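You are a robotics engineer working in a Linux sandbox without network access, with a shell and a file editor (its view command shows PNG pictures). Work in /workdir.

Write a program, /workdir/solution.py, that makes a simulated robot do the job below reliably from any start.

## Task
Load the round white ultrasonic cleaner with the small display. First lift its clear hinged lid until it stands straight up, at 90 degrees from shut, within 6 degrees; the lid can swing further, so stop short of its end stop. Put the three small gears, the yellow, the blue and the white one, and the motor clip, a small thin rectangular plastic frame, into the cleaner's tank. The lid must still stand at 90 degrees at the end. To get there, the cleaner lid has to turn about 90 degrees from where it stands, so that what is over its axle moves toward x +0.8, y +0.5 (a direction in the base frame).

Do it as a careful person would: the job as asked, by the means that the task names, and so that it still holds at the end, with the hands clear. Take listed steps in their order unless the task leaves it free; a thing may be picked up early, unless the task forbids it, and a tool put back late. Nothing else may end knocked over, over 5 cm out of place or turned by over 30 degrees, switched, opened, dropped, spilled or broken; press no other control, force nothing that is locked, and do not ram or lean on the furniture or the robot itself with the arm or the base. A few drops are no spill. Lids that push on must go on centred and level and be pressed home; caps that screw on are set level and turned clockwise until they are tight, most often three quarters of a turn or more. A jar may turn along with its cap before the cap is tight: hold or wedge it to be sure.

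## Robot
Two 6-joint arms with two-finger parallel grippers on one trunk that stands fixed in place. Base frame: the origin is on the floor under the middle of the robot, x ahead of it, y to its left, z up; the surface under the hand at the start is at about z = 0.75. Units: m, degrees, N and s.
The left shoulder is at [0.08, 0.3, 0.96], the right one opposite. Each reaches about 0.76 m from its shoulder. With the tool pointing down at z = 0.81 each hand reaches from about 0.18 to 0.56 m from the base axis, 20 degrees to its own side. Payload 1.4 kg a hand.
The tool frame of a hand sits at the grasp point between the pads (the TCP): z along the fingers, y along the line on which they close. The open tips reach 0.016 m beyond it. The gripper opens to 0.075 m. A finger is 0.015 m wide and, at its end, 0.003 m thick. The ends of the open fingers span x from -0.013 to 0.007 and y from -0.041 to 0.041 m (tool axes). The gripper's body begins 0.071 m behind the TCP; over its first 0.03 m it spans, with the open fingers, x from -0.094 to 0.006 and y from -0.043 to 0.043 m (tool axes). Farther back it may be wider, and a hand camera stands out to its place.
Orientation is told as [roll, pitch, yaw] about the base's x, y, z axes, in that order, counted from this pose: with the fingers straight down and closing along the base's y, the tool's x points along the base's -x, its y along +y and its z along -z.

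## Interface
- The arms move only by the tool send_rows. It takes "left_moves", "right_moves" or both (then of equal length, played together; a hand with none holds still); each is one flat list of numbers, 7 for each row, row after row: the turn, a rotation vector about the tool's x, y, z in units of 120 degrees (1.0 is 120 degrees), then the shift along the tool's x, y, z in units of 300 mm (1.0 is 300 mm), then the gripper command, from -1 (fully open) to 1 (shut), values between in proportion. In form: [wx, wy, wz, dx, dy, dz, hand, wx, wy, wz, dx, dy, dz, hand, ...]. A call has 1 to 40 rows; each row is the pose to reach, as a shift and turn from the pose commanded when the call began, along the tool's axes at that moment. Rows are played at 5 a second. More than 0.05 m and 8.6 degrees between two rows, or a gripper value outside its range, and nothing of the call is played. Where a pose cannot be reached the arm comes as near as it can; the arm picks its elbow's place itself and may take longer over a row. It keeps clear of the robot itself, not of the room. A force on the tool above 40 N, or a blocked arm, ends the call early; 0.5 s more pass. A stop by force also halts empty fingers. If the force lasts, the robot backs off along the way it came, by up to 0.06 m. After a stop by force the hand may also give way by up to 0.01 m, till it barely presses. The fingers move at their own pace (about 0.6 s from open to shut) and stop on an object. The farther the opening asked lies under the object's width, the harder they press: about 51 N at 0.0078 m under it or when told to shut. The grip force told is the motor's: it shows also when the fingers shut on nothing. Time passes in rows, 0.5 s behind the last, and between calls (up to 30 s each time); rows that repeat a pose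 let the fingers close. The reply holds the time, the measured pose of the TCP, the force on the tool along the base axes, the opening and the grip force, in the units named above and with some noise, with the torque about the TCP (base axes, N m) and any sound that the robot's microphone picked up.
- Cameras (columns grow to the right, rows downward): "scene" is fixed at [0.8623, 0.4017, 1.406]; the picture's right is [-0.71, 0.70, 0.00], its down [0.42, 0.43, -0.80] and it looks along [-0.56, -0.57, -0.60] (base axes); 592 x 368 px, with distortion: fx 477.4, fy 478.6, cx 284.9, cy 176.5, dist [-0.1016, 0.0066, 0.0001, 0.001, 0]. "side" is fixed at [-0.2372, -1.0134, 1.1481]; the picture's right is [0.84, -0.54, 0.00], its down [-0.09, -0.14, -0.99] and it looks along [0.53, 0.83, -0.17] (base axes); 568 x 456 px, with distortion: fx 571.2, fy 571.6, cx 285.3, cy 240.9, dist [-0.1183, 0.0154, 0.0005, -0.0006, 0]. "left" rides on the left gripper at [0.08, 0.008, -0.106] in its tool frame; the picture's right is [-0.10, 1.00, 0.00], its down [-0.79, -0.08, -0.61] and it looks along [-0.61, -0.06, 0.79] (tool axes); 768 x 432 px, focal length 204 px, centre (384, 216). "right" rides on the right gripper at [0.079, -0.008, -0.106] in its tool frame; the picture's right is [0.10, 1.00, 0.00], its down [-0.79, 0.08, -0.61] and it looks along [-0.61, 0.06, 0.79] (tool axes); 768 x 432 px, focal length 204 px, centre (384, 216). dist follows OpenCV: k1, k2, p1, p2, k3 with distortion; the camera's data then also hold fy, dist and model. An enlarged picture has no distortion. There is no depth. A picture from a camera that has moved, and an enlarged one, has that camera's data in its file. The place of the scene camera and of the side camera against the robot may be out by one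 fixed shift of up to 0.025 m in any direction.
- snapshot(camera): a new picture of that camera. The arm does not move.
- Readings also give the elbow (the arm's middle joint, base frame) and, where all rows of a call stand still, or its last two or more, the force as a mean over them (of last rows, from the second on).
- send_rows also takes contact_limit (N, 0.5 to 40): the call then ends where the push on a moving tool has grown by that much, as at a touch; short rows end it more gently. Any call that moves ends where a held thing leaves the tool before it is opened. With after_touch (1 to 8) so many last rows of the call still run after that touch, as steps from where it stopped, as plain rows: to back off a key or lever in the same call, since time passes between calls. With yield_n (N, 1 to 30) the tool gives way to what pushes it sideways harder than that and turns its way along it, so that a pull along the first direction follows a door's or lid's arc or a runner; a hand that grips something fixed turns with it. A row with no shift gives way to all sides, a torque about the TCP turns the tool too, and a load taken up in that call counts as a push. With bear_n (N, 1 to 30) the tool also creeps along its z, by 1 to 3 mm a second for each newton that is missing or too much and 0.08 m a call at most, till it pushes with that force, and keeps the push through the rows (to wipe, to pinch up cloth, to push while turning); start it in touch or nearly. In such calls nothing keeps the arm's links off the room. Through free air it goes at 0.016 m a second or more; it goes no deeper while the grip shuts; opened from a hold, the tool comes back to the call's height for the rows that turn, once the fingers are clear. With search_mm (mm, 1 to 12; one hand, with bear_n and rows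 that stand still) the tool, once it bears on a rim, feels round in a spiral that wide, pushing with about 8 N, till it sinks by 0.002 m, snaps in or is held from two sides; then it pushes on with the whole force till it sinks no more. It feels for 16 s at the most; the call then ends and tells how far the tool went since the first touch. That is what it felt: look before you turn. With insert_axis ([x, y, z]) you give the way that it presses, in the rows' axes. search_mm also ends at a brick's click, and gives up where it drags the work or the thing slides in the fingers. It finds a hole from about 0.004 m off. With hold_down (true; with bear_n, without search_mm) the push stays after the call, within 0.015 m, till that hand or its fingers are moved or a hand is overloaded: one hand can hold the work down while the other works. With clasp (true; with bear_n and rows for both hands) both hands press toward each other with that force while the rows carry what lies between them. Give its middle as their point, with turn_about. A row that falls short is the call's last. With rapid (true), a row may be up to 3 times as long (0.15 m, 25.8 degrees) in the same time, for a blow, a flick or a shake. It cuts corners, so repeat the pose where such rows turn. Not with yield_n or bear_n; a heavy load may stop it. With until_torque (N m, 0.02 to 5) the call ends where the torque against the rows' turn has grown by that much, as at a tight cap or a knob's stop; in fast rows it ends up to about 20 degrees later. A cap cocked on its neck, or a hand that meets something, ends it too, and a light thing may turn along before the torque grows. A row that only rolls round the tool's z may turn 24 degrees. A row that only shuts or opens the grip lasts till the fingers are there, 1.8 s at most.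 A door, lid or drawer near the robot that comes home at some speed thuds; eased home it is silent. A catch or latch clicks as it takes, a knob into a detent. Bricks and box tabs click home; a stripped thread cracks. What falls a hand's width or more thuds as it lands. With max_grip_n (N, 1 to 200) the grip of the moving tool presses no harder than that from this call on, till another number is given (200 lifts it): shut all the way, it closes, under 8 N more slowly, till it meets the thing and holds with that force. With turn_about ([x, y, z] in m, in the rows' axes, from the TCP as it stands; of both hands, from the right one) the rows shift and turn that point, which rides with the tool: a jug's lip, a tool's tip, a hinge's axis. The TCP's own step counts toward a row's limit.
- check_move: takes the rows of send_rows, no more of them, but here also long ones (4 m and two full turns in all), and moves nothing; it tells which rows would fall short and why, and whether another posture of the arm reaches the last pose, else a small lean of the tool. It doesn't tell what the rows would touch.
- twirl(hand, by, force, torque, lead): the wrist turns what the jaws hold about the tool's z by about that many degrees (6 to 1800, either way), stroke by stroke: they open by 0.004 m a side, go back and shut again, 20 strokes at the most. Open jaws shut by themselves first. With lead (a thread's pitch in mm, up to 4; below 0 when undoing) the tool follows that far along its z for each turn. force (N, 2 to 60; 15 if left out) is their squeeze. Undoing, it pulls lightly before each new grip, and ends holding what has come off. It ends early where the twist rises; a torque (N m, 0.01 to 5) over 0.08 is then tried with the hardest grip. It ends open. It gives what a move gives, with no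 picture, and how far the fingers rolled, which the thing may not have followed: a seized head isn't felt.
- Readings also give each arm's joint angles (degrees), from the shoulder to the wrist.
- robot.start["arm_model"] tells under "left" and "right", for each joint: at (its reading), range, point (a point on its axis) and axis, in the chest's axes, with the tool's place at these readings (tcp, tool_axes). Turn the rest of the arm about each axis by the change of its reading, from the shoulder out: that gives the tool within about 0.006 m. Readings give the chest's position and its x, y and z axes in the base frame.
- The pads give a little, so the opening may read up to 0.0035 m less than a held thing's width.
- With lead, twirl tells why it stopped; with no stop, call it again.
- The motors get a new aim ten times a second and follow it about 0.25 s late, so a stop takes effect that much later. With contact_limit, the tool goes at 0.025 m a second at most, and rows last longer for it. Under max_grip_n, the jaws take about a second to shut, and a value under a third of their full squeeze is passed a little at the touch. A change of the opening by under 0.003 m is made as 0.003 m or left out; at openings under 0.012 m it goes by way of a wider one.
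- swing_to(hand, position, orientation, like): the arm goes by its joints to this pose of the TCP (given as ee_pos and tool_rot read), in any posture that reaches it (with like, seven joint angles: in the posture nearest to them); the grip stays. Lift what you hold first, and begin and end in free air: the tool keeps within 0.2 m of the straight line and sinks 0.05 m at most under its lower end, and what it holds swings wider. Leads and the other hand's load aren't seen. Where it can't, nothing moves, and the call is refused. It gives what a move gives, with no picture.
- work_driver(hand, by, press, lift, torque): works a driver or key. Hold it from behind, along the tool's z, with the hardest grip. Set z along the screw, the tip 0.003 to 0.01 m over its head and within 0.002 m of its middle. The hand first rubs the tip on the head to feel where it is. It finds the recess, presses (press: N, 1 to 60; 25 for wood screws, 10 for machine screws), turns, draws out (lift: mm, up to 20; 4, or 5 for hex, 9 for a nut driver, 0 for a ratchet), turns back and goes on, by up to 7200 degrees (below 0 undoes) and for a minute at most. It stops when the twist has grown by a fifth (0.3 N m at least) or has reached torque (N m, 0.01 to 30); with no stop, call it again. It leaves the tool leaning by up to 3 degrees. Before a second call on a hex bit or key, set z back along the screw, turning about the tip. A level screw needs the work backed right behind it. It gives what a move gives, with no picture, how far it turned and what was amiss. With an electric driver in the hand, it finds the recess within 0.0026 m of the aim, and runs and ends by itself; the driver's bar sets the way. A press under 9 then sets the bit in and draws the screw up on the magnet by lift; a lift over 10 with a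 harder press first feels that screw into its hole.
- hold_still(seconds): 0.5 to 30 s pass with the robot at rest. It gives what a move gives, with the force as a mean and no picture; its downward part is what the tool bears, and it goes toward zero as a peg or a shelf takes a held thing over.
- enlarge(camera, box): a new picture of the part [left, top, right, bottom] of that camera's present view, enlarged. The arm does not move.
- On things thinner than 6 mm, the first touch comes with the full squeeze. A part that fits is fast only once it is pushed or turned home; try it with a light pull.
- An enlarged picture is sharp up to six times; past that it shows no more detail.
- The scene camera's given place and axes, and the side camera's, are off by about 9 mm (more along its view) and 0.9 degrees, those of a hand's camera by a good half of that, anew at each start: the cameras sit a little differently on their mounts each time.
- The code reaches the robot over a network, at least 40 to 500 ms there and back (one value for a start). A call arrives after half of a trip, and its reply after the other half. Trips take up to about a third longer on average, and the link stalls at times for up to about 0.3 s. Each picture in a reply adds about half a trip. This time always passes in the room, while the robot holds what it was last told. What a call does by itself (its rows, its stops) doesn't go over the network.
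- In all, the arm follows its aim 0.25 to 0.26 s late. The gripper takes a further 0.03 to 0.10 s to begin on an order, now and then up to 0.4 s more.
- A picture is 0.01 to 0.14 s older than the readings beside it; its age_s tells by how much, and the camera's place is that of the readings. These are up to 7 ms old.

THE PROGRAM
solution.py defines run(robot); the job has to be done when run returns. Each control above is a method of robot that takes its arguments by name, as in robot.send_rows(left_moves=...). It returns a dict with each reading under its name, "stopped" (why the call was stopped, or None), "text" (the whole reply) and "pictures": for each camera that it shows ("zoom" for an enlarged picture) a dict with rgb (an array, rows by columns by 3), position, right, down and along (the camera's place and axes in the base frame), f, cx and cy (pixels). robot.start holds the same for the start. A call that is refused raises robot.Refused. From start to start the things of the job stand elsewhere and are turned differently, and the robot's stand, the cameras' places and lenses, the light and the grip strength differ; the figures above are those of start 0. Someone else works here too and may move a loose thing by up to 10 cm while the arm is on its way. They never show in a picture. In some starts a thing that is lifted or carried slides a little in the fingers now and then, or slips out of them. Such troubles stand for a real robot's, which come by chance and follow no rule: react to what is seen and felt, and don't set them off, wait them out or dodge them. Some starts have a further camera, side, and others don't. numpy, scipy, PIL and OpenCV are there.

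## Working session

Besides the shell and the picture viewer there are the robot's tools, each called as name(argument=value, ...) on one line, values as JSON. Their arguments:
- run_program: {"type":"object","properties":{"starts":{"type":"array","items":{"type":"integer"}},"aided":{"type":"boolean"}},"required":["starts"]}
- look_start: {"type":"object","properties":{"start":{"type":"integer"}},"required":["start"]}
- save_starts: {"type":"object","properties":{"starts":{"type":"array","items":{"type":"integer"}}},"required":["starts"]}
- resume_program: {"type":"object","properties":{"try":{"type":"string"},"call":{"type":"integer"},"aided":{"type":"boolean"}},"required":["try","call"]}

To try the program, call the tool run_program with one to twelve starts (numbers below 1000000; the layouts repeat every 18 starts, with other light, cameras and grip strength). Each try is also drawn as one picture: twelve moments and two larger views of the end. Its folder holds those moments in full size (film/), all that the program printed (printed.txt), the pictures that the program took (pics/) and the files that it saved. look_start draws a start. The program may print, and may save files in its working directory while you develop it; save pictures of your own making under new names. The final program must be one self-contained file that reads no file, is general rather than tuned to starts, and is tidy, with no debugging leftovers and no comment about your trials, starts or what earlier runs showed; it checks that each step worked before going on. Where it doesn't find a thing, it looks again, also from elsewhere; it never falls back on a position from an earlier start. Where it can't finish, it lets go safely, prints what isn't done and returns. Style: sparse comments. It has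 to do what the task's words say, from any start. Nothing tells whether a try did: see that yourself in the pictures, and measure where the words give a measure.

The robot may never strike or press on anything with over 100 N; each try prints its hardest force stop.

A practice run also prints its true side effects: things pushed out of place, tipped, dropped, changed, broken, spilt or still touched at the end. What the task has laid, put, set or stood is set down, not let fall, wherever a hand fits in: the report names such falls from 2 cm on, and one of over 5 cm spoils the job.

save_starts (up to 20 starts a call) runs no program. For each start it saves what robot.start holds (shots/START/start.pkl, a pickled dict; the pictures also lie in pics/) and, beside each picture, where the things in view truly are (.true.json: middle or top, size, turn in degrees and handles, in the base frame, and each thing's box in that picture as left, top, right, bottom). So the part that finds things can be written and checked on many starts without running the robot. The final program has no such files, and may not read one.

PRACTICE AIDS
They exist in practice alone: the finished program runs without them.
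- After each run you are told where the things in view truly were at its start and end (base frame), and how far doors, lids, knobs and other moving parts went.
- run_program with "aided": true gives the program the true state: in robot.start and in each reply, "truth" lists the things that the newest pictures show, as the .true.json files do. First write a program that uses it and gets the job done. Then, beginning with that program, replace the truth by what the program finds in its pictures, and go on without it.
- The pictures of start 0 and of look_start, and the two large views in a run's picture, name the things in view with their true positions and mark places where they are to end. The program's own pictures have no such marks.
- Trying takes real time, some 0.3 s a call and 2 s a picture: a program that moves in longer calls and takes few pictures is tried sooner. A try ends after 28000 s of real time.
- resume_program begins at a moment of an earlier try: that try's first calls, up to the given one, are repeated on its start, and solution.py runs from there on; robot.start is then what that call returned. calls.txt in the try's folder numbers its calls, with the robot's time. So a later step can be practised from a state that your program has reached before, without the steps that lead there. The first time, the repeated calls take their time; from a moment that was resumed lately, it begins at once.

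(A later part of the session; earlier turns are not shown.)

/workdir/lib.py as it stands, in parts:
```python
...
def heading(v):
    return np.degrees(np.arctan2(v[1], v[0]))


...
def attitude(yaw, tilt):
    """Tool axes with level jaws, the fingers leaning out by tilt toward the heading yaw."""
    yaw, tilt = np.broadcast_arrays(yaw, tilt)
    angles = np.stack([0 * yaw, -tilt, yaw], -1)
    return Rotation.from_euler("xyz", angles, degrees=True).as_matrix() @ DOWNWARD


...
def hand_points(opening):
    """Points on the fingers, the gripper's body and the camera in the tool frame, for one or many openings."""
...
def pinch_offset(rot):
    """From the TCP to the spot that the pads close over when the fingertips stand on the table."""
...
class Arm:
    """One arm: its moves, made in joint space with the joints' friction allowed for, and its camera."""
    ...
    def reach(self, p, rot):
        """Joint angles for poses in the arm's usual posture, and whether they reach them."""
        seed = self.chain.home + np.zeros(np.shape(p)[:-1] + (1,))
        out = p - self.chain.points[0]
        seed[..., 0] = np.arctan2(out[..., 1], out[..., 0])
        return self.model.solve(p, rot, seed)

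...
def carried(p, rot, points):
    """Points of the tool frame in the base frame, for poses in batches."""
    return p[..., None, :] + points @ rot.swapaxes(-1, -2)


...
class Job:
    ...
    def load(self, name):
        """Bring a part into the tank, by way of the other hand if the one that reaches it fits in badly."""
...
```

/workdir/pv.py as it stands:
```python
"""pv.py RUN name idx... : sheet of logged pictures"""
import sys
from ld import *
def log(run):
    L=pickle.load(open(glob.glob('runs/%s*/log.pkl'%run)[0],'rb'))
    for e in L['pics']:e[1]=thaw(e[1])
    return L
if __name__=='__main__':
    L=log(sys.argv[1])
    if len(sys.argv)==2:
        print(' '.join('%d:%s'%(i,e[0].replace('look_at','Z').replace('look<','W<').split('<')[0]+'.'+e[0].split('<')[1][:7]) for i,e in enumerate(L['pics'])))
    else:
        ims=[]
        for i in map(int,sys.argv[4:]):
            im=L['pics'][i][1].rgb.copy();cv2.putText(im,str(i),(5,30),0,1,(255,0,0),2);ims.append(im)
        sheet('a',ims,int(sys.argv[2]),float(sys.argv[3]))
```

```bash
cd /workdir && cat src/g_room.py; cat tr.sh; cat t43.py; cat tracer.py
```

```text
CEILING = TABLE + 0.07  # Loose things on the table are taken to be no taller.
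STAND = np.array([[-0.2, -0.44, 0.0], [0.165, 0.44, 0.878]])
MOTOR = np.vstack([0.021 * along(np.arange(0, 360, 45)) + 0.04 * UP, 0.018 * UP])
LINK_RADII, BERTH = np.repeat([0.04, 0.034, 0.012, 0.033], [8, 3, 8, 1]), 0.045
RAISING = [(0, -1, 0, 0, 0, 0), (0, -0.7, -0.3, 1, 0, 0)]


class Clutter:
    """What may stand round a part: all the space through which no picture shows bare table."""

    STEP = 0.0025

    def __init__(self, part, pictures, fresh, cleaner):
        heights = np.arange(TABLE + self.STEP, CEILING, self.STEP)
        cells = plane_grid(part.place, 0.23, self.STEP, 0) + heights[:, None, None, None] * UP
        self.corner = cells[0, 0, 0]

        def bare(picture, mask, where):
            return picture.sample(mask, where.reshape(-1, *where.shape[2:])).reshape(where.shape[:-1])

        free = np.zeros(cells.shape[:-1], bool)
        for picture in pictures:
            free |= bare(picture, picture.wood, cells) > 0.9
        seen_free = seen = np.False_
        for picture in fresh:
            mask = np.where(picture.hidden, np.nan, picture.wood).astype(np.float32)
            cv2.fillConvexPoly(mask, cv2.convexHull(picture.project(part.corners(0.002)).astype(np.int32)), 1)
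            values = bare(picture, mask, cells)
            free |= values > 0.9
            seen_free, seen = seen_free | (values[:3] > 0.5), seen | np.isfinite(values[:3])
        free[:3] &= seen_free | ~seen
        free |= cleaner.off_centre(cells) < BODY + 0.008
        solid = ndimage.binary_opening(~free, np.ones((1, 2, 2)))
        solid = np.logical_or.accumulate(solid[::-1])[::-1]
        near = np.linalg.norm((cells - part.place)[..., :2], axis=-1) < 0.05
        self.looming = RANDOM.permutation(cells[solid & near & (cells[..., 2] > TABLE + 0.015)])[:200]
        solid[:, [0, -1]] = solid[:, :, [0, -1]] = True
        depth = ndimage.distance_transform_edt(solid)
        self.field = self.STEP * np.where(solid, 0.5 - depth, ndimage.distance_transform_edt(~solid) - 0.5)

    def distance(self, points):
        index = np.moveaxis((points - self.corner) / self.STEP, -1, 0)[[2, 0, 1]]
        aside = ndimage.map_coordinates(self.field, index, order=1, mode="nearest")
        above = points[..., 2] - CEILING
        return np.where(above > 0, np.hypot(np.maximum(aside, 0), above), aside)


def carried(p, rot, points):
    """Points of the tool frame in the base frame, for poses in batches."""
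    return p[..., None, :] + points @ rot.swapaxes(-1, -2)


def link_balls(rot, joints, axes):
    """The middles of balls that fill the cranked forearm, the wrist, and the motor that juts out from it."""
    shoulder, elbow, wrist, motor, roll = (joints[..., j:j + 1, :] for j in range(1, 6))
    crank = elbow + 0.06 * unit(np.cross(wrist - elbow, np.cross(UP, elbow - shoulder + wrist - shoulder)))
    forearm = crank + np.linspace(0, 1, 7)[:, None] * (wrist - crank)
    barrel = roll + np.linspace(-0.04, 0.04, 3)[:, None] * rot[..., None, :, 2]
    across, outward = axes[..., 3, :], axes[..., 4, :]
    outward = outward * np.sign(((motor - roll)[..., 0, :] * outward).sum(-1, keepdims=True))
    motor = motor + MOTOR @ np.stack([across, np.cross(across, outward), outward], -2)
    return np.concatenate([elbow, forearm, barrel, motor], -2)


class Room:
    """What an arm must keep clear of while the other is parked, and ways round it."""

    def __init__(self, arms):
        self.arms, self.cleaner, self.parked = arms, None, {}
        self.map_table([])
        for arm, other in zip(arms, arms[::-1]):
            p, rot, joints, axes = other.model.frames(other.chain.home)
            hand = carried(p, rot, np.array([[-0.03, 0, -0.04], [0.06, 0, -0.11]]))
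            self.parked[arm] = cKDTree(np.vstack([link_balls(rot, joints, axes)[LINK_RADII > 0.03], hand]))

    def map_table(self, pictures):
        """Note how much open table there is round each point of a grid."""
        self.grid, bare = bare_table(pictures)
        self.space = TABLE_STEP * ndimage.distance_transform_edt(ndimage.binary_closing(bare, iterations=2))

    def space_at(self, points):
        index = np.moveaxis((points - self.grid[0, 0])[..., :2] / TABLE_STEP, -1, 0)
        return ndimage.map_coordinates(self.space, index, order=1)

    def exposure(self, path):
        """The length of a path of points, along the first axis, that is not above open table; the tank counts double."""
        middles = (path[1:] + path[:-1]) / 2
        share = np.clip(1 - self.space_at(middles) / 0.04, 0, 1) + (self.cleaner.off_centre(middles) < BODY)
        return (share * np.linalg.norm(np.diff(path, axis=0), axis=-1)).sum(0)

    def against_table(self, points, toward):
        """The share of points that have open table behind them, as seen from each of some directions."""
        behind = points - toward[:, None] * (points[:, 2:] - TABLE) / np.maximum(toward[:, None, 2:], 0.01)
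        return (self.space_at(behind) > 0.004).sum(1) / max(len(points), 1)

    def fixed_distance(self, arm, points, cleaner=True):
        gaps = [box_distance(points, STAND), self.parked[arm].query(points)[0] - 0.075]
        if cleaner and self.cleaner:
            gaps.append(self.cleaner.distance(points))
        return np.min(gaps, 0)

    def link_gap(self, arm, q):
        return (self.fixed_distance(arm, link_balls(*arm.model.frames(q)[1:])) - LINK_RADII).min(-1)

    def gap(self, arm, q):
        """How far the arm and its load are from anything, the loose things taken at their tallest."""
        points = carried(*arm.model.frames(q)[:2], np.vstack([hand_points(arm.opening), arm.load]))
        ceiling = CEILING if self.cleaner else TABLE + RIM + 0.01
        gaps = np.minimum(self.fixed_distance(arm, points), points[..., 2] - ceiling)
        return np.minimum(gaps.min(-1), self.link_gap(arm, q))

    def route(self, arm, goal):
        """Joint angles to go through to the goal, on a short way that keeps well clear."""
        ends = np.array([arm.q, goal])
        end_places, end_gaps = arm.model.frames(ends)[0], self.gap(arm, ends)
        end_gaps = end_gaps - 0.25 * np.abs(end_gaps) - 0.002

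        def cost(a, b):
            q = np.linspace(a, b, int(np.abs(b - a).max() / 0.04) + 3)
            p, rot, _, _ = arm.model.frames(q)
            away, gaps = np.linalg.norm(p[:, None] - end_places, axis=-1), self.gap(arm, q)
            least = gaps[gaps < (end_gaps + 0.15 * away).min(1)].min(initial=BERTH)
            risk = 20 * self.exposure(p + rot @ arm.load.mean(0)) if len(arm.load) else 0
            return length(a, b) + risk + 20 * (1 - least / BERTH) ** 2 if least > 0.01 else np.inf

        def length(a, b):
            return np.linalg.norm((a - b) * [2, 2, 2, 1, 1, 0.5], axis=-1)

        ways = [(cost(arm.q, goal), [goal])]
        if ways[0][0] < length(arm.q, goal) + 0.2:
            return [goal]
        blend = arm.q + RANDOM.uniform(-0.1, 1.1, (400, 1)) * (goal - arm.q)
        stops = blend + RANDOM.normal(size=(400, 6)) * RANDOM.uniform(0.05, 0.6, (400, 1))
        stops = stops[self.gap(arm, stops) > BERTH]
        stops = stops[np.argsort(length(stops, arm.q) + length(stops, goal))][:120:3]
        raised = [end + size * np.array(way) for end in ends for size in (0.15, 0.3, 0.6) for way in RAISING]
        stops = np.clip(np.vstack([stops, raised]), arm.chain.low, arm.chain.high)
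        outward, inward = np.array([(cost(arm.q, stop), cost(stop, goal)) for stop in stops]).T
        ways += [(total, [stop, goal]) for total, stop in zip(outward + inward, stops)]
        least = outward[:, None] + length(stops[:, None], stops) + inward
        for i, j in zip(*np.unravel_index(np.argsort(least, None)[:150], least.shape)):
            if least[i, j] < min(total for total, _ in ways) - 0.2:
                ways.append((outward[i] + cost(stops[i], stops[j]) + inward[j], [stops[i], stops[j], goal]))
        total, way = min(ways, key=lambda offer: offer[0])
        if not np.isfinite(total):
            raise Trouble("no clear way for the arm")
        return way

    def viewpoint(self, arm, target, radius, distance, merit, avoid):
        """The score and the joint angles of the best look at a ball; merit rates directions from it to the camera."""
        n = 1500
        rot = attitude(heading(target - arm.chain.points[0]), RANDOM.uniform(-10, 75, n))
        rot = rot @ turn(RANDOM.normal(0, 0.25, (n, 1)) * [1, 0, 0]) @ turn(RANDOM.uniform(-1.9, 1.9, (n, 1)) * UP)
        ranges = distance * RANDOM.uniform(0.95, 1.5, n)
        rays = unit(np.c_[RANDOM.uniform(-0.45, np.maximum(0.14 - radius / ranges, -0.4)), RANDOM.uniform(-0.35, 0.35, n),
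                          np.ones(n)])
        p = target - (rot @ (arm.model.camera_place + rays * ranges[:, None])[..., None])[..., 0]
        toward = -(rot @ rays[..., None])[..., 0]
        q, good = arm.reach(p, rot)
        scores = merit(toward) - ranges / distance - 0.15 * np.abs(q - arm.q).max(1) - 0.6 * np.abs(rot[:, 2, 1])
        scores -= arm.chain.strain(q)
        for eye in avoid:
            scores -= 2 * np.maximum(0, 0.6 - np.linalg.norm(toward - unit(eye - target), axis=1))
        if self.cleaner and self.cleaner.off_centre(target) > BODY:
            sight = target + toward[:, None] * np.linspace(0.02, 0.15, 10)[:, None]
            scores -= 2 * (self.cleaner.distance(sight).min(1) < 0.005)
        gaps = np.zeros(n)
        if good.any():
            gaps[good] = self.gap(arm, q[good])
        scores = np.where(gaps > 0.028, scores - 2 * np.maximum(0, 1 - gaps / BERTH), -np.inf)
        return scores.max(), q[scores.argmax()]
#!/bin/bash
# tr.sh RUN from to : compact trace
grep -v "drift\|via \|shift " runs/$1*/trace.txt | cut -c1-150 | awk '/locate.*z8[34][0-9]$/{split($0,a," "); s=$4+0; if(s>bs){bs=s;bl=$0}; n++; next} {if(n){print "  RIM best of " n ": " bl; n=0; bs=0}; print}' | sed -n "$2,$3p"
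"""t43.py RUN name k: grasp gaps by yaw and tilt"""
import sys,types,time,re
from pv import *
np.set_printoptions(precision=0,suppress=True,linewidth=220)
d=glob.glob('runs/%s*'%sys.argv[1])[0];name=sys.argv[2];k=int(sys.argv[3]);n=int(d.split('start')[1])%18
L=pickle.load(open(d+'/log.pkl','rb'));T=open(d+'/trace.txt').read()
s=pickle.load(open(f'shots/{n}/start.pkl','rb'));rb=types.SimpleNamespace(start=s)
arms=[Arm(rb,'right'),Arm(rb,'left')]
for a,e in zip(arms,L['errors']):a.model.errors=e
room=Room(arms);c=Cleaner((0,0),90.);c.pose=L['cleaner'][0];room.cleaner=c
m=re.search(r'locate#%d '%k+name+r' ([\d.]+) \[\s*(-?[\d.]+)\s+(-?[\d.]+)\s*\]',T)
P=[thaw(e[1]) for e in L['pics'][:k] if not e[0].startswith('look_at')];Z=thaw(L['pics'][k][1])
fresh=[thaw(e[1]) for e in L['pics'][int(sys.argv[4]):k+1]]
part=locate(Z,name,np.array([float(m[2]),float(m[3]),750])/1000,.004);cl=Clutter(part,P,fresh,c);arm=arms[0]
radial=heading(part.place-arm.chain.points[0]);print('radial',radial)
Y=np.arange(-72,73,12);print('     ',' '.join('%7d'%y for y in Y+radial))
for t in range(10,51,5):
    rot=attitude(radial+Y,t);p=part.place-pinch_offset(rot);away=unit(UP-rot[:,:,2]);away*=.095/away[:,2:]
    op=2*(part.half_width(rot[:,:,1])+.004);H=carried(p,rot,hand_points(op));cam=hand_points(0)[:,0]>.03
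    g=np.min([cl.distance(H+sh*away[:,None]) for sh in(0,.15,.4,.7,1)],0)*1e3;e=effort(room,arm,p,rot,away)
    print('t%3d '%t,' '.join('%3d/%3d'%(a[~cam].min(),a[cam].min()) if np.isfinite(x) else '      .' for a,x in zip(g,e)))
h=(cl.field<0).sum(0)*2.5;im=cv2.resize(np.uint8(255-h*3.5)[::-1,::-1],None,fx=3,fy=3,interpolation=0)
sheet('a',[P[-1].rgb,im],2,.9)
room.map_table(P);arm.opening=.03
for w in (4,8):
  for a in arms:
    mer=lambda t:0.5*steep(t)+w*room.against_table(cl.looming,t)
    sc,q=room.viewpoint(a,part.place,.04,.18,mer,[P[-1].view.place]);eye=a.model.camera(q)[0];t=unit(eye-part.place)
    print(a.side,'score %.1f'%sc,'eye',(eye-part.place)*1000,'share %.2f'%room.against_table(cl.looming,t[None])[0],np.degrees(q),len(cl.looming))
print([ '%.2f'%room.against_table(cl.looming,unit(p.view.place-part.place)[None])[0] for p in P])


import sys, traceback
LOG=dict(pics=[],events=[],truth={});LINES=[]
def say(*a):
    LINES.append(' '.join(str(x) for x in a))
def wrap(owner,name,after):
    old=getattr(owner,name) if not isinstance(owner,dict) else owner[name]
    def new(*a,**k):
        r=old(*a,**k);after(r,*a,**k);return r
    if isinstance(owner,dict): owner[name]=new
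    else: setattr(owner,name,new)
def callers():
    f=sys._getframe(2);out=[]
    while f:
        if f.f_code.co_name not in('new','<module>','run','callers'):out.append(f.f_code.co_name)
        f=f.f_back
    return '<'.join(out[:3])
def ang(R): return 'y%.0f t%.0f l%.0f'%(heading(np.cross(R[:,1],UP)),np.degrees(np.arctan2(-R[2,0],-R[2,2])),np.degrees(np.arcsin(R[2,1])))
JOB=[None]
def cl():
    c=JOB[0].room.cleaner
    return None if c is None else (c.pose.copy(),c.angle)
def on_look(r,arm,w): LOG['pics'].append([callers(),r,cl(),len(LINES),dict(LOG['truth'])])
wrap(Arm,'look',on_look)
class TimeUp(Exception): pass
def on_read(r,arm,reply):
    if reply['clock']>1300: raise TimeUp()
    for t in reply.get('truth') or []:
        if t['name'] in('spur gear','motor clip','cleaner lid','ultrasonic cleaner'): LOG['truth'][t['name'],t.get('size',[0])[0]]=t
    if reply.get('stopped'): say('  STOP',reply['stopped'][:90],reply[arm.side+'_ft_force'])
wrap(Arm,'read',on_read)
def on_go(r,arm,p,rot,speed,opening=None):
    say('   go',callers(),'miss',(p-arm.pose()[0])*1000,'F',arm.reply[arm.side+'_ft_force'],'w%.1f'%(arm.opening*1000),'t%.0f'%arm.reply['clock'])
wrap(Arm,'go',on_go)
LOG['moves']=[]
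_play=Arm.play
def play(arm,aims,**k):
    q0,a0=arm.q.copy(),arm.aim.copy()
    try: _play(arm,aims,**k)
    finally:
        LOG['moves'].append((arm.side,callers(),q0,a0,np.array(aims),arm.q.copy(),arm.reply['clock'],arm.opening,arm.reply[arm.side+'_ft_force'],len(LINES)))
        if np.abs(aims[-1]-arm.q).max()>np.radians(2.8) and not arm.reply['stopped']: say('  LAG',len(aims),np.degrees(aims[-1]-arm.q),'q',np.degrees(arm.q),arm.reply['text'][:300].replace('\n',' | '))
Arm.play=play
wrap(Scout,'find_in_tank',lambda r,j,n,p:say('  tank#%d'%(len(LOG['pics'])-1),'let go',(p-j.room.cleaner.floor)*1000,'new',None if r is None else ((r.place-j.room.cleaner.floor)@j.room.cleaner.axes)[:2]*1000))
wrap(Arm,'set_jaws',lambda r,arm,o,*a,**k:say('   jaws %.1f -> %.1f'%(o*1000,arm.opening*1000),arm.reply[arm.side+'_grip_force'],'N'))
wrap(Arm,'drift',lambda r,arm,p:say('   drift',r*1000,'links',arm.view.links))
wrap(Room,'route',lambda r,*a:len(r)>1 and say('   via',len(r)-1))
wrap(Scout,'survey',lambda r,j,arm:j.pictures[-1].view is arm.view and LOG['pics'][-1][0].startswith('survey') and not LINES[-1:]==['x'] and not any(l.startswith('survey '+arm.side) for l in LINES) and say('survey',arm.side,[p.view.links for p in j.pictures],'tips',len(arm.model.tips_seen)))
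wrap(Cleaner,'fit',lambda r,c,pics:say(' fit',np.array(r),c.pose[:3]*1000,np.degrees(c.pose[3:])))
wrap(Cleaner,'shift_seen',lambda r,c,p:say('   shift',callers()[:12],None if r is None else r@c.axes*1000))
def on_lid(r,c,p,shift):
    k=r.argmax();say('   lidview#%d %.1f score %.1f rival %.1f'%(len(LOG['pics'])-1,LID_ANGLES[k],r[k],r[np.abs(LID_ANGLES-LID_ANGLES[k])>6].max()),(p.view.place-c.middle)@c.axes*100)
wrap(Cleaner,'lid_scores',on_lid)
wrap(globals(),'locate',lambda r,pic,name,c,h:say('  locate#%d'%(len(LOG['pics'])-1),name,'%.2f'%r.score,r.place[:2]*1000,'off',(r.place-c)[:2]*1000,'links',JOB[0].scout.pictures[-1].view.links,'el %.0f'%np.degrees(np.arcsin(unit(pic.view.place-c)[2])),'z%.0f'%(c[2]*1000)))
wrap(globals(),'plan_lid',lambda r,room,arm,g:say(' lidplan',arm.side,'%.1f'%r[0],None if r[1] is None else r[1][[0,-1]].ravel()))
for nm in('plan_grasp','plan_placing'):
    wrap(globals(),nm,lambda r,room,arm,*a,nm=nm,**k:say(' ',nm,arm.side,None if r is None else 'gap %.0f open %.0f %s'%(r.gap*1000,r.opening*1000,ang(r.rot))))
wrap(globals(),'way_over_rim',lambda r,room,plan:say('  way',np.array(r).ravel()*1000))
_follow=Arm.follow
def follow(arm,path,speed=0.03,opening=None,**k):
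    _follow(arm,path,speed,opening,**k)
    if callers().startswith('set_down') or sys._getframe(1).f_code.co_name=='set_down': say('   entry miss',(arm.model.frames(path[-1])[0]-arm.pose()[0])*1000,arm.reply[arm.side+'_ft_force'])
Arm.follow=follow
wrap(Scout,'measure_lid',lambda r,j,*a:say('LID %.1f'%j.room.cleaner.angle,'true',LOG['truth'].get(('cleaner lid',0),{}).get('now')))
wrap(Job,'swing_lid',lambda r,j,arm,st:say('KIN %s %.1f'%(arm.side,j.room.cleaner.angle)))
_init=Trouble.__init__
def _t(self,*a): say('TROUBLE',a[0].replace('the arm was stopped: stopped in','').replace('the ','')[:70],callers());_init(self,*a)
Trouble.__init__=_t
_ji=Job.__init__
def _j(self,robot): JOB[0]=self;_ji(self,robot)
Job.__init__=_j
_run=run
def run(robot):
    t=time.process_time()
    try: _run(robot)
    except Exception: print(traceback.format_exc()[-1500:]);say(traceback.format_exc())
    finally:
        j=JOB[0];print('clock %.0f cpu %.0f pics %d'%(max(a.reply['clock'] for a in j.arms),time.process_time()-t,len(LOG['pics'])),'mb',__import__('resource').getrusage(0).ru_maxrss//1024,[l[:48].replace('TROUBLE ','') for l in LINES if l.startswith(('TROUBLE','LID','KIN'))][:12])
        for e in LOG['pics']: e[1]=freeze(e[1])
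        LOG['errors']=[a.model.errors for a in j.arms];LOG['cleaner']=cl()
        pickle.dump(LOG,open('log.pkl','wb'));open('trace.txt','w').write('\n'.join(LINES)+'\n')
```

```bash
cd /workdir && grep -n "white\|TROUBLE\|plan_grasp" runs/021_start120/trace.txt | cut -c1-150 | head -70; echo; ./tr.sh 021_start109 1 200
```

```text
22:  plan_grasp right gap 11 open 34 y-2 t25 l0
41:  plan_grasp right gap 13 open 32 y18 t15 l0
59:  locate#32 white gear 1.05 [ 760.2 -213.8] off [ 0.2 -0.3] links 7 el 58 z750
60:  plan_grasp right None
61:  plan_grasp left None
62:TROUBLE white gear is out of reach choose_grasp<pick<load
63:  locate#34 white gear 1.02 [ 760.5 -213.7] off [0.5 0. ] links 7 el 49 z750
64:  plan_grasp right None
65:  plan_grasp left None
66:TROUBLE white gear is out of reach choose_grasp<pick<load
67:  locate#36 white gear 0.95 [ 760.5 -213.5] off [0.5 0.3] links 7 el 62 z750
68:  plan_grasp right None
69:  plan_grasp left None
70:TROUBLE white gear is out of reach choose_grasp<pick<load
71:  locate#38 white gear 1.00 [ 760.6 -213.5] off [0.5 0.3] links 7 el 61 z750
72:  plan_grasp right None
73:  plan_grasp left None
74:TROUBLE white gear is out of reach choose_grasp<pick<load
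75:  locate#40 white gear 1.01 [ 760.6 -213.7] off [0.5 0. ] links 7 el 60 z750
76:  plan_grasp right None
77:  plan_grasp left None
78:TROUBLE white gear is out of reach choose_grasp<pick<load
79:  locate#42 white gear 0.97 [ 760.4 -213.7] off [0.2 0. ] links 7 el 53 z750
80:  plan_grasp right None
81:  plan_grasp left None
82:TROUBLE white gear is out of reach choose_grasp<pick<load
83:  locate#44 white gear 1.05 [ 760.4 -213.7] off [0.2 0. ] links 7 el 50 z750
84:  plan_grasp right None
85:  plan_grasp left None
86:TROUBLE white gear is out of reach choose_grasp<pick<load
87:  locate#46 white gear 0.97 [ 760.4 -213.6] off [0.2 0. ] links 7 el 46 z750
88:  plan_grasp right None
89:  plan_grasp left None
90:TROUBLE white gear is out of reach choose_grasp<pick<load
93:  plan_grasp right gap 35 open 49 y-9 t10 l0
114:  locate#55 white gear 1.07 [ 760.8 -213.3] off [0.5 0.3] links 7 el 61 z750
115:  plan_grasp right None
116:  plan_grasp left None
117:TROUBLE white gear is out of reach choose_grasp<pick<load
119:  locate#57 white gear 1.09 [ 760.9 -213.8] off [ 0.5 -0.3] links 7 el 62 z750
120:  plan_grasp right None
121:  plan_grasp left None
122:TROUBLE white gear is out of reach choose_grasp<pick<load
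123:  locate#59 white gear 1.00 [ 760.9 -213.5] off [0.5 0. ] links 7 el 58 z750
124:  plan_grasp right None
125:  plan_grasp left None
126:TROUBLE white gear is out of reach choose_grasp<pick<load
127:  locate#61 white gear 1.00 [ 760.9 -213.7] off [ 0.5 -0.3] links 7 el 59 z750
128:  plan_grasp right None
129:  plan_grasp left None
130:TROUBLE white gear is out of reach choose_grasp<pick<load
131:  locate#63 white gear 1.02 [ 760.8 -213.6] off [ 0.5 -0.3] links 7 el 58 z750
132:  plan_grasp right None
133:  plan_grasp left None
134:TROUBLE white gear is out of reach choose_grasp<pick<load
136:  locate#65 white gear 1.15 [ 760.8 -213.4] off [0.5 0. ] links 7 el 56 z750
137:  plan_grasp right None
138:  plan_grasp left None
139:TROUBLE white gear is out of reach choose_grasp<pick<load
141:  locate#67 white gear 1.03 [ 760.9 -213.7] off [ 0.5 -0.3] links 7 el 63 z750
142:  plan_grasp right None
143:  plan_grasp left None
144:TROUBLE white gear is out of reach choose_grasp<pick<load
145:  locate#69 white gear 1.10 [ 760.9 -213.7] off [ 0.5 -0.3] links 7 el 63 z750
146:  plan_grasp right None
147:  plan_grasp left None
148:TROUBLE white gear is out of reach choose_grasp<pick<load

survey right [8, 8, 7, 8, 8, 8, 8, 6, 7] tips 2
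 fit 46.44148368895341 [456.7  89.8 838.4] [  0.2  -0.4 235.7]
 fit 54.79244132843671 [456.6  90.  838.4] [  0.1  -0.1 235.8]
 lidplan right 0.5 [ 0.  0. 40.  0. 90.  0. 50.  0.]
   go close_in<swing_lid<raise_lid miss [0.8 2.8 2.7] F [-3.3, -2.3, 0.1] w44.2 t64
   go close_in<swing_lid<raise_lid miss [-0.5 -0.3  1.2] F [-0.4, -0.8, -1.6] w44.2 t65
   go close_in<swing_lid<raise_lid miss [1.1 2.3 0.9] F [-0.1, -0.5, 1.3] w44.2 t67
   jaws 0.0 -> 25.9 4.3 N
   jaws 44.0 -> 43.8 0.1 N
   go withdraw<swing_lid<raise_lid miss [-0.5 -2.7  3.5] F [-0.7, 0.6, -1.7] w43.8 t82
KIN right 89.7
   lidview#14 89.5 score 1.5 rival 0.6 [ 6.6  0.9 36.2]
LID 89.5 true 90.0
  locate#16 yellow gear 1.03 [ 613.2 -124.3] off [0. 0.] links 7 el 72 z750
  plan_grasp right gap 5 open 34 y30 t45 l0
  locate#18 yellow gear 0.92 [ 613.2 -124.3] off [0. 0.] links 7 el 34 z750
   go close_in<pick<load miss [-4.9  2.4 -8.4] F [-2.9, -0.8, 3.5] w33.9 t110
   go close_in<pick<load miss [-0.4  1.1  1.7] F [3.7, 1.4, -2.6] w33.9 t112
   go close_in<pick<load miss [-1.7  1.2 -6.8] F [-7.2, -2.7, 3.9] w33.9 t113
   jaws 0.0 -> 0.0 41.3 N
   jaws 34.0 -> 33.9 0.2 N
   go withdraw<pick<load miss [ 0.7 -0.8  2. ] F [4.0, 1.4, -1.1] w33.9 t122
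TROUBLE fingers missed yellow gear pick<load<fetch
  locate#21 yellow gear 1.01 [ 538.4 -100.9] off [-0.8  0. ] links 7 el 65 z750
  plan_grasp right gap 11 open 34 y35 t15 l0
   go pick<load<fetch miss [ 1.7 -0.1  2.9] F [-5.8, -2.7, 1.4] w33.9 t138
  locate#23 yellow gear 1.03 [ 538.4 -100.7] off [0.  0.3] links 7 el 49 z750
   go close_in<pick<load miss [ 2.3  1.5 -6.9] F [-4.0, -1.8, 5.8] w33.9 t143
   go close_in<pick<load miss [-0.2 -1.   0.2] F [-0.3, -0.1, -1.2] w33.9 t144
   go close_in<pick<load miss [ 1.2  1.  -7.1] F [-3.6, -3.0, 3.9] w33.9 t146
   jaws 0.0 -> 16.6 14.6 N
   go withdraw<pick<load miss [-0.  -0.8  3.5] F [5.8, 2.6, -1.2] w16.6 t152
  plan_placing right gap 7 open 22 y-18 t21 l18
  way [ 42.9 -91.5  62.7   2.3 -46.8  62.7   0.    0.   15. ]
  STOP stopped in row 10 (right hand): the held thing left the tool; the commanded pose is now th [1.2, -0.8, -0.2]
TROUBLE  row 10 (right hand): held thing left tool; commanded pose is now meas play<play<send
   jaws 0.0 -> 0.0 6.7 N
   jaws 21.6 -> 22.1 0.0 N
   go withdraw<recover<attempt miss [0.4 0.9 4.6] F [0.3, -0.3, -2.0] w22.1 t171
   lidview#25 88.5 score 1.5 rival 1.0 [ 0.9 -8.9 27.1]
LID 88.5 true 90.0
  locate#27 yellow gear 0.78 [467.9  72.6] off [ 11.2 -17.5] links 7 el 70 z781
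  tank#27 let go [ 5.4  2.9 45.3] new [ 8.1 19.1]
  locate#29 yellow gear 0.75 [466.7  74.9] off [ 10.  -15.2] links 7 el 81 z781
  tank#29 let go [ 5.4  2.9 45.3] new [ 7.  16.8]
  locate#31 blue gear 0.76 [ 419. -145.] off [-1.5 -0.3] links 7 el 76 z750
  plan_grasp right gap 56 open 32 y23 t10 l0
   go pick<load<fetch miss [1.1 0.4 0.4] F [-0.9, -1.1, 2.1] w32.0 t202
  locate#33 blue gear 0.87 [ 419.  -145.2] off [ 0.  -0.3] links 7 el 54 z750
   go close_in<pick<load miss [ 1.7  1.1 -6.8] F [-0.6, -1.3, 5.9] w32.0 t206
   jaws 0.0 -> 14.4 14.1 N
   go withdraw<pick<load miss [-0.5 -0.1  2.2] F [1.3, -1.1, -2.4] w14.4 t212
  plan_placing right gap 8 open 19 y-17 t24 l16
  way [ 45.4 -87.6  61.3  13.5 -36.4  61.3   0.    0.   15. ]
  STOP stopped in row 5 (right hand): the held thing left the tool; the commanded pose is now the [0.8, -0.2, 0.6]
TROUBLE  row 5 (right hand): held thing left tool; commanded pose is now measu play<play<send
   jaws 0.0 -> 0.0 0.0 N
  locate#35 blue gear 0.00 [ 367.9 -187.9] off [-25. -25.] links 7 el 72 z750
  locate#37 blue gear 0.84 [ 428.7 -130.2] off [ 0.7 -0.3] links 7 el 70 z750
  plan_grasp right gap 57 open 32 y25 t10 l0
   go pick<load<fetch miss [1.2 1.4 1.3] F [0.6, -0.8, 1.6] w32.0 t236
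  locate#39 blue gear 0.91 [ 428.7 -130.4] off [ 0.  -0.3] links 7 el 54 z750
   go close_in<pick<load miss [ 1.5  1.3 -6.8] F [-1.7, -1.1, 6.3] w32.0 t240
   jaws 0.0 -> 14.4 13.5 N
   go withdraw<pick<load miss [-0.9 -0.2  1.6] F [-3.7, -2.6, -2.1] w14.4 t247
  plan_placing right gap 8 open 19 y-18 t20 l18
  way [ 46.9 -90.6  61.   14.1 -38.6  61.    0.    0.   15. ]
   entry miss [ 1.   1.1 -0.3] [-3.4, -5.8, 0.3]
   go close_in<set_down<load miss [ 1.1  1.3 -0.1] F [-0.2, -0.7, 1.5] w14.4 t262
   jaws 19.4 -> 19.2 0.0 N
   go withdraw<set_down<load miss [-0.6  0.   3.2] F [0.3, -0.1, -2.6] w19.2 t266
  locate#42 blue gear 0.87 [466.4 101.6] off [ 9.7 11.5] links 7 el 77 z781
  tank#42 let go [ 6.2 11.2 12.9] new [-15.    1.6]
  locate#44 white gear 1.18 [ 544.2 -206.6] off [ 0.2 -0.8] links 7 el 68 z750
  plan_grasp right gap 9 open 33 y-13 t10 l0
   go pick<load<fetch miss [ 1.9 -0.1 -1. ] F [-0.1, 0.2, 1.4] w33.3 t288
  locate#46 white gear 1.18 [ 544.2 -206.8] off [ 0.  -0.3] links 7 el 54 z750
   go close_in<pick<load miss [ 2.2 -0.2 -7.2] F [-4.4, -0.4, 4.2] w33.3 t293
   jaws 0.0 -> 15.4 12.9 N
   go withdraw<pick<load miss [-1.   1.5  3.4] F [-4.1, -2.4, -2.3] w15.4 t299
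  plan_placing right gap 6 open 20 y139 t15 l-21
  way [ 27.8 -91.   62.5  -3.  -42.1  62.5   0.    0.   15. ]
  STOP stopped in row 10 (right hand): the held thing left the tool; the commanded pose is now th [0.4, 0.5, 1.0]
TROUBLE  row 10 (right hand): held thing left tool; commanded pose is now meas play<play<send
   jaws 0.0 -> 0.0 19.1 N
  locate#48 white gear 0.24 [ 654.3 -101.5] off [-1.  3.] links 7 el 72 z750
  locate#48 white gear 0.19 [ 644.6 -101. ] off [-3.8  4.5] links 7 el 73 z750
  plan_grasp right gap -7 open 25 y72 t50 l-0
  plan_grasp left None
  locate#50 white gear 0.17 [657.3 -93.7] off [ 9.  11.7] links 7 el 32 z750
  locate#50 white gear 0.14 [ 665.3 -113.5] off [ 2. -2.] links 7 el 31 z750
  plan_grasp right gap -7 open 33 y72 t50 l-0
  plan_grasp left None
  locate#52 white gear 0.18 [655.8 -93. ] off [ 7.5 12.5] links 7 el 32 z750
  locate#52 white gear 0.15 [ 667.6 -109.7] off [ 4.2 -0.3] links 7 el 30 z750
  plan_grasp right gap -7 open 33 y72 t50 l-0
  plan_grasp left None
TROUBLE white gear is out of reach choose_grasp<pick<load
  locate#54 white gear 1.19 [ 514.3 -150.1] off [-1.  -0.8] links 7 el 78 z750
  plan_grasp right gap 28 open 33 y18 t10 l0
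   go pick<load<fetch miss [ 1.4  1.6 -0.6] F [1.4, -0.4, 2.5] w33.0 t373
  locate#56 white gear 1.11 [ 514.5 -150.3] off [ 0.2 -0.3] links 7 el 54 z750
   go close_in<pick<load miss [ 1.2  1.6 -7.1] F [-3.2, -2.6, 4.4] w33.0 t378
   jaws 0.0 -> 15.4 14.3 N
   go withdraw<pick<load miss [0.1 0.8 2.1] F [-0.6, -1.2, -2.2] w15.7 t384
  plan_placing right gap 7 open 21 y-30 t10 l21
  way [ 74.2 -92.2  60.2  28.  -55.2  60.2   0.    0.   15. ]
   entry miss [-0.1 -0.1 -1.9] [-2.7, -4.2, 0.9]
   go close_in<set_down<load miss [2.3 1.2 0.9] F [-1.1, -1.9, 1.3] w15.7 t401
   jaws 20.7 -> 20.8 0.2 N
   go withdraw<set_down<load miss [-0.2 -0.9  2.8] F [0.0, 1.5, -1.5] w20.8 t406
  locate#59 white gear 0.84 [456.7 122.1] off [ 0. 32.] links 7 el 72 z781
  tank#59 let go [-3.4 28.4 13.9] new [-26.5 -18. ]
  locate#61 motor clip 1.38 [ 455.2 -234.5] off [-2.  0.] links 7 el 67 z750
  plan_grasp right gap 9 open 56 y15 t45 l0
  locate#63 motor clip 1.20 [ 455.2 -233. ] off [0.  1.5] links 7 el 34 z750
   go close_in<pick<load miss [ 3.9  2.2 -6.2] F [-12.9, -4.6, 15.7] w56.6 t436
   go close_in<pick<load miss [0.2 0.4 0.4] F [2.2, -0.4, -2.6] w56.6 t438
  STOP stopped in row 6 (right hand): the force on the tool passed its limit at 40 N (the reading [-0.2, -0.5, 0.2]
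TROUBLE  row 6 (right hand): force on tool passed its limit at 40 N (readings  play<play<send
   go withdraw<recover<attempt miss [ 1.3 -2.2  0.6] F [-0.3, 0.7, -3.2] w56.6 t442
  locate#66 motor clip 1.84 [ 455.3 -233.7] off [-1.  1.] links 7 el 73 z750
  plan_grasp right gap 7 open 48 y28 t25 l0
   go pick<load<fetch miss [1.1 1.5 1.5] F [-0.3, -1.0, 1.6] w48.0 t468
  locate#68 motor clip 1.47 [ 455.3 -233.7] off [0. 0.] links 7 el 44 z750
   go close_in<pick<load miss [ 3.2  1.6 -6.9] F [-5.5, -1.9, 9.0] w47.7 t474
   go close_in<pick<load miss [-0.   0.3  0.3] F [-0.1, -0.6, -2.0] w48.0 t476
   go close_in<pick<load miss [ 0.6  0.4 -6.9] F [-5.7, -2.5, 7.6] w47.7 t478
   jaws 0.0 -> 31.7 10.0 N
   go withdraw<pick<load miss [-0.3 -1.1  0.1] F [-3.0, 1.2, -1.5] w31.7 t484
  plan_placing right gap 5 open 37 y133 t22 l-21
  way [ 41.6 -92.4  63.1  -1.8 -33.5  63.1   0.    0.   15. ]
   entry miss [ 1.6  0.1 -1. ] [-5.0, -5.0, 0.9]
   go close_in<set_down<load miss [ 1.2  0.2 -1.9] F [-0.1, 1.0, 1.9] w31.7 t502
   jaws 36.7 -> 36.8 0.1 N
   go withdraw<set_down<load miss [ 0.8 -0.3  4.3] F [-0.9, -1.0, -2.2] w36.8 t506
  locate#71 motor clip 1.14 [474.7 109.1] off [18. 19.] links 7 el 70 z781
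  tank#71 let go [16.2 15.4 15.2] new [-25.8   4.2]
   lidview#72 89.5 score 1.6 rival 0.6 [ 2.8  6.3 28.9]
LID 89.5 true 90.0
```

```bash
cd /workdir && ls runs | awk -F'_start' '{print $0, $2%18}' | awk '$2==12' ; grep -h "white gear\|plan_grasp" runs/*_start{12,30,48,66,84,102}/trace.txt 2>/dev/null | cut -c1-120 | head -30; python3 - <<'E'
import json,glob
for f in sorted(glob.glob('shots/12/pics/*scene*.true.json')+glob.glob('shots/12/*scene*.true.json')):
    for t in json.load(open(f)):
        print({k:v for k,v in t.items() if k not in('box',)})
E
```

```text
006_start12 12
007_start12 12
010_start12 12
012_start12 12
021_start120 12
  plan_grasp right cost 0.4 gap 15 open 34 y4 t25 l0
  plan_grasp right cost 0.1 gap 11 open 32 y24 t10 l0
  locate#37 white gear 0.97 [ 758.9 -212.9] off [ 1.8 -0.3] links 7 el 62 z750
  plan_grasp right cost 5.1 gap -1 open 33 y7 t55 l0
  plan_grasp left None
  locate#39 white gear 1.02 [ 759.4 -212.7] off [0.5 0.3] links 7 el 63 z750
  plan_grasp right cost 5.1 gap -1 open 33 y7 t55 l0
  plan_grasp left None
  locate#41 white gear 0.72 [ 759.4 -212.9] off [0.5 0. ] links 7 el 31 z750
  plan_grasp right cost 5.1 gap -1 open 33 y7 t55 l0
  plan_grasp left None
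  locate#43 white gear 0.67 [ 758.9 -213.2] off [ 0.  -0.3] links 7 el 27 z750
  locate#46 white gear 0.78 [516.2  12. ] off [16.5  5. ] links 7 el 82 z780
  plan_grasp right cost 0.1 gap 36 open 49 y-9 t10 l-0
  locate#59 white gear 0.49 [516.7  11.5] off [17.   4.5] links 7 el 89 z780
  locate#61 white gear 0.37 [517.2  10.5] off [17.5  3.5] links 7 el 73 z780Traceback (most recent call last):
  File "<stdin>", line 4, in <module>
AttributeError: 'str' object has no attribute 'items'
```

View /workdir/runs/021_start120/film.png

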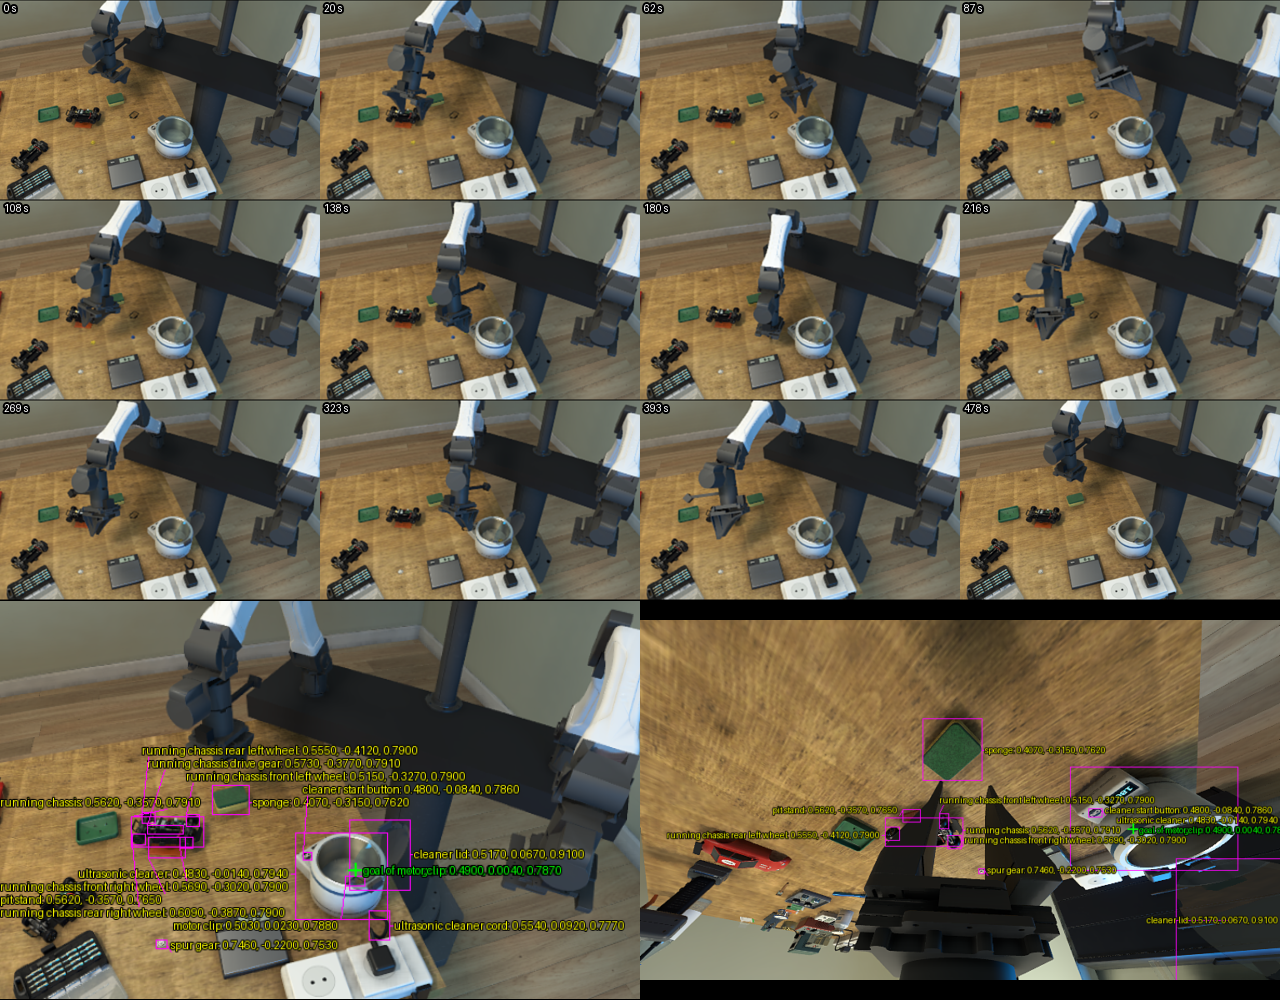

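```bash
cd /workdir && cat > t44.py <<'E'
import sys,types,re
from pv import *
np.set_printoptions(precision=1,suppress=True,linewidth=220)
d='runs/021_start120';n=12
L=pickle.load(open(d+'/log.pkl','rb'))
s=pickle.load(open(f'shots/{n}/start.pkl','rb'));rb=types.SimpleNamespace(start=s)
arm=Arm(rb,'right');arm.model.errors=L['errors'][0]
print('low',np.degrees(arm.chain.low),'high',np.degrees(arm.chain.high), 'home',np.degrees(arm.chain.home))
print(arm.chain.points,arm.chain.tcp)
print(s['arm_model']['right']['range'])
arm.chain.low[2]-=np.radians(12)
place=np.array([.7605,-.2137,.75]);radial=heading(place-arm.chain.points[0])
for t in (40,45,48,50,52,55,58,60):
    rot=attitude(radial,t);p=place-pinch_offset(rot);q,ok=arm.reach(p,rot)
    H=carried(p,rot,hand_points(.033));cam=hand_points(0)[:,0]>.03
    print(t,ok,np.degrees(q),'cam z %.1f'%((H[cam,2].min()-.75)*1e3))
E
python3 t44.py; grep -n "white" -A12 runs/012_start12/trace.txt | sed -n 1,60p | cut -c1-160; cat an22.py
```

```text
low [-145.5  -85.5   26.8  -85.5    4.5 -115.5] high [170.5 115.5 172.5  85.5 175.5 115.5] home [-0.3 26.9 93.3 60.5 90.4 -0.3]
[[ 0.1 -0.3  0.9]
 [ 0.1 -0.3  1. ]
 [ 0.2 -0.3  1.2]
 [ 0.4 -0.3  1.1]
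 [ 0.5 -0.3  1. ]
 [ 0.4 -0.3  1. ]] [ 0.4 -0.3  0.9]
[[-148.0, 173.0], [-88.0, 118.0], [0.0, 0.0], [2.0, 175.0], [-88.0, 88.0], [2.0, 178.0], [-118.0, 118.0]]
40 False [  7.1 100.1  14.8  57.   90.8  -1.8] cam z 29.8
45 False [ 7.1 93.5 14.8 42.2 90.8 -1.8] cam z 16.3
48 False [ 7.1 91.6 14.8 34.7 90.9 -1.8] cam z 8.1
50 False [ 7.1 95.5 14.8 31.9 90.9 -1.8] cam z 2.6
52 False [ 7.1 93.5 14.8 26.7 90.9 -1.8] cam z -2.9
55 True [ 7.1 83.8 32.2 11.9 90.9 -1.8] cam z -11.1
58 True [ 7.1 80.4 41.6  2.9 90.9 -1.8] cam z -19.2
60 True [ 7.1 78.9 46.4 -2.3 90.9 -1.8] cam z -24.5
import re,sys
from ld import *
np.set_printoptions(precision=0,suppress=True,linewidth=200)
for d in sorted(glob.glob('runs/0*')):
    if int(d[5:8])<17 or not glob.glob(d+'/trace.txt'): continue
    T=open(d+'/trace.txt').read().split('\n')
    if not any('passed its limit' in l or 'did not follow' in l for l in T): continue
    L=pickle.load(open(d+'/log.pkl','rb'))
    for x in L['moves']:
        if x[9]>=2 and any('STOP' in l and 'limit' in l for l in T[x[9]-2:x[9]]) and np.abs(x[4][-1]-x[5]).max()>.01 or x[9]<len(T) and 'did not follow' in T[x[9]]:
            print(d[5:],x[0],x[1],'from',np.degrees(x[2]),'to',np.degrees(x[4][-1]),'at',np.degrees(x[5]),x[8])
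s=pickle.load(open(f'shots/0/start.pkl','rb'));c=Chain(s['arm_model']['right'],np.array(s['chest position']),np.eye(3));print(np.degrees(c.low),np.degrees(c.high))
```

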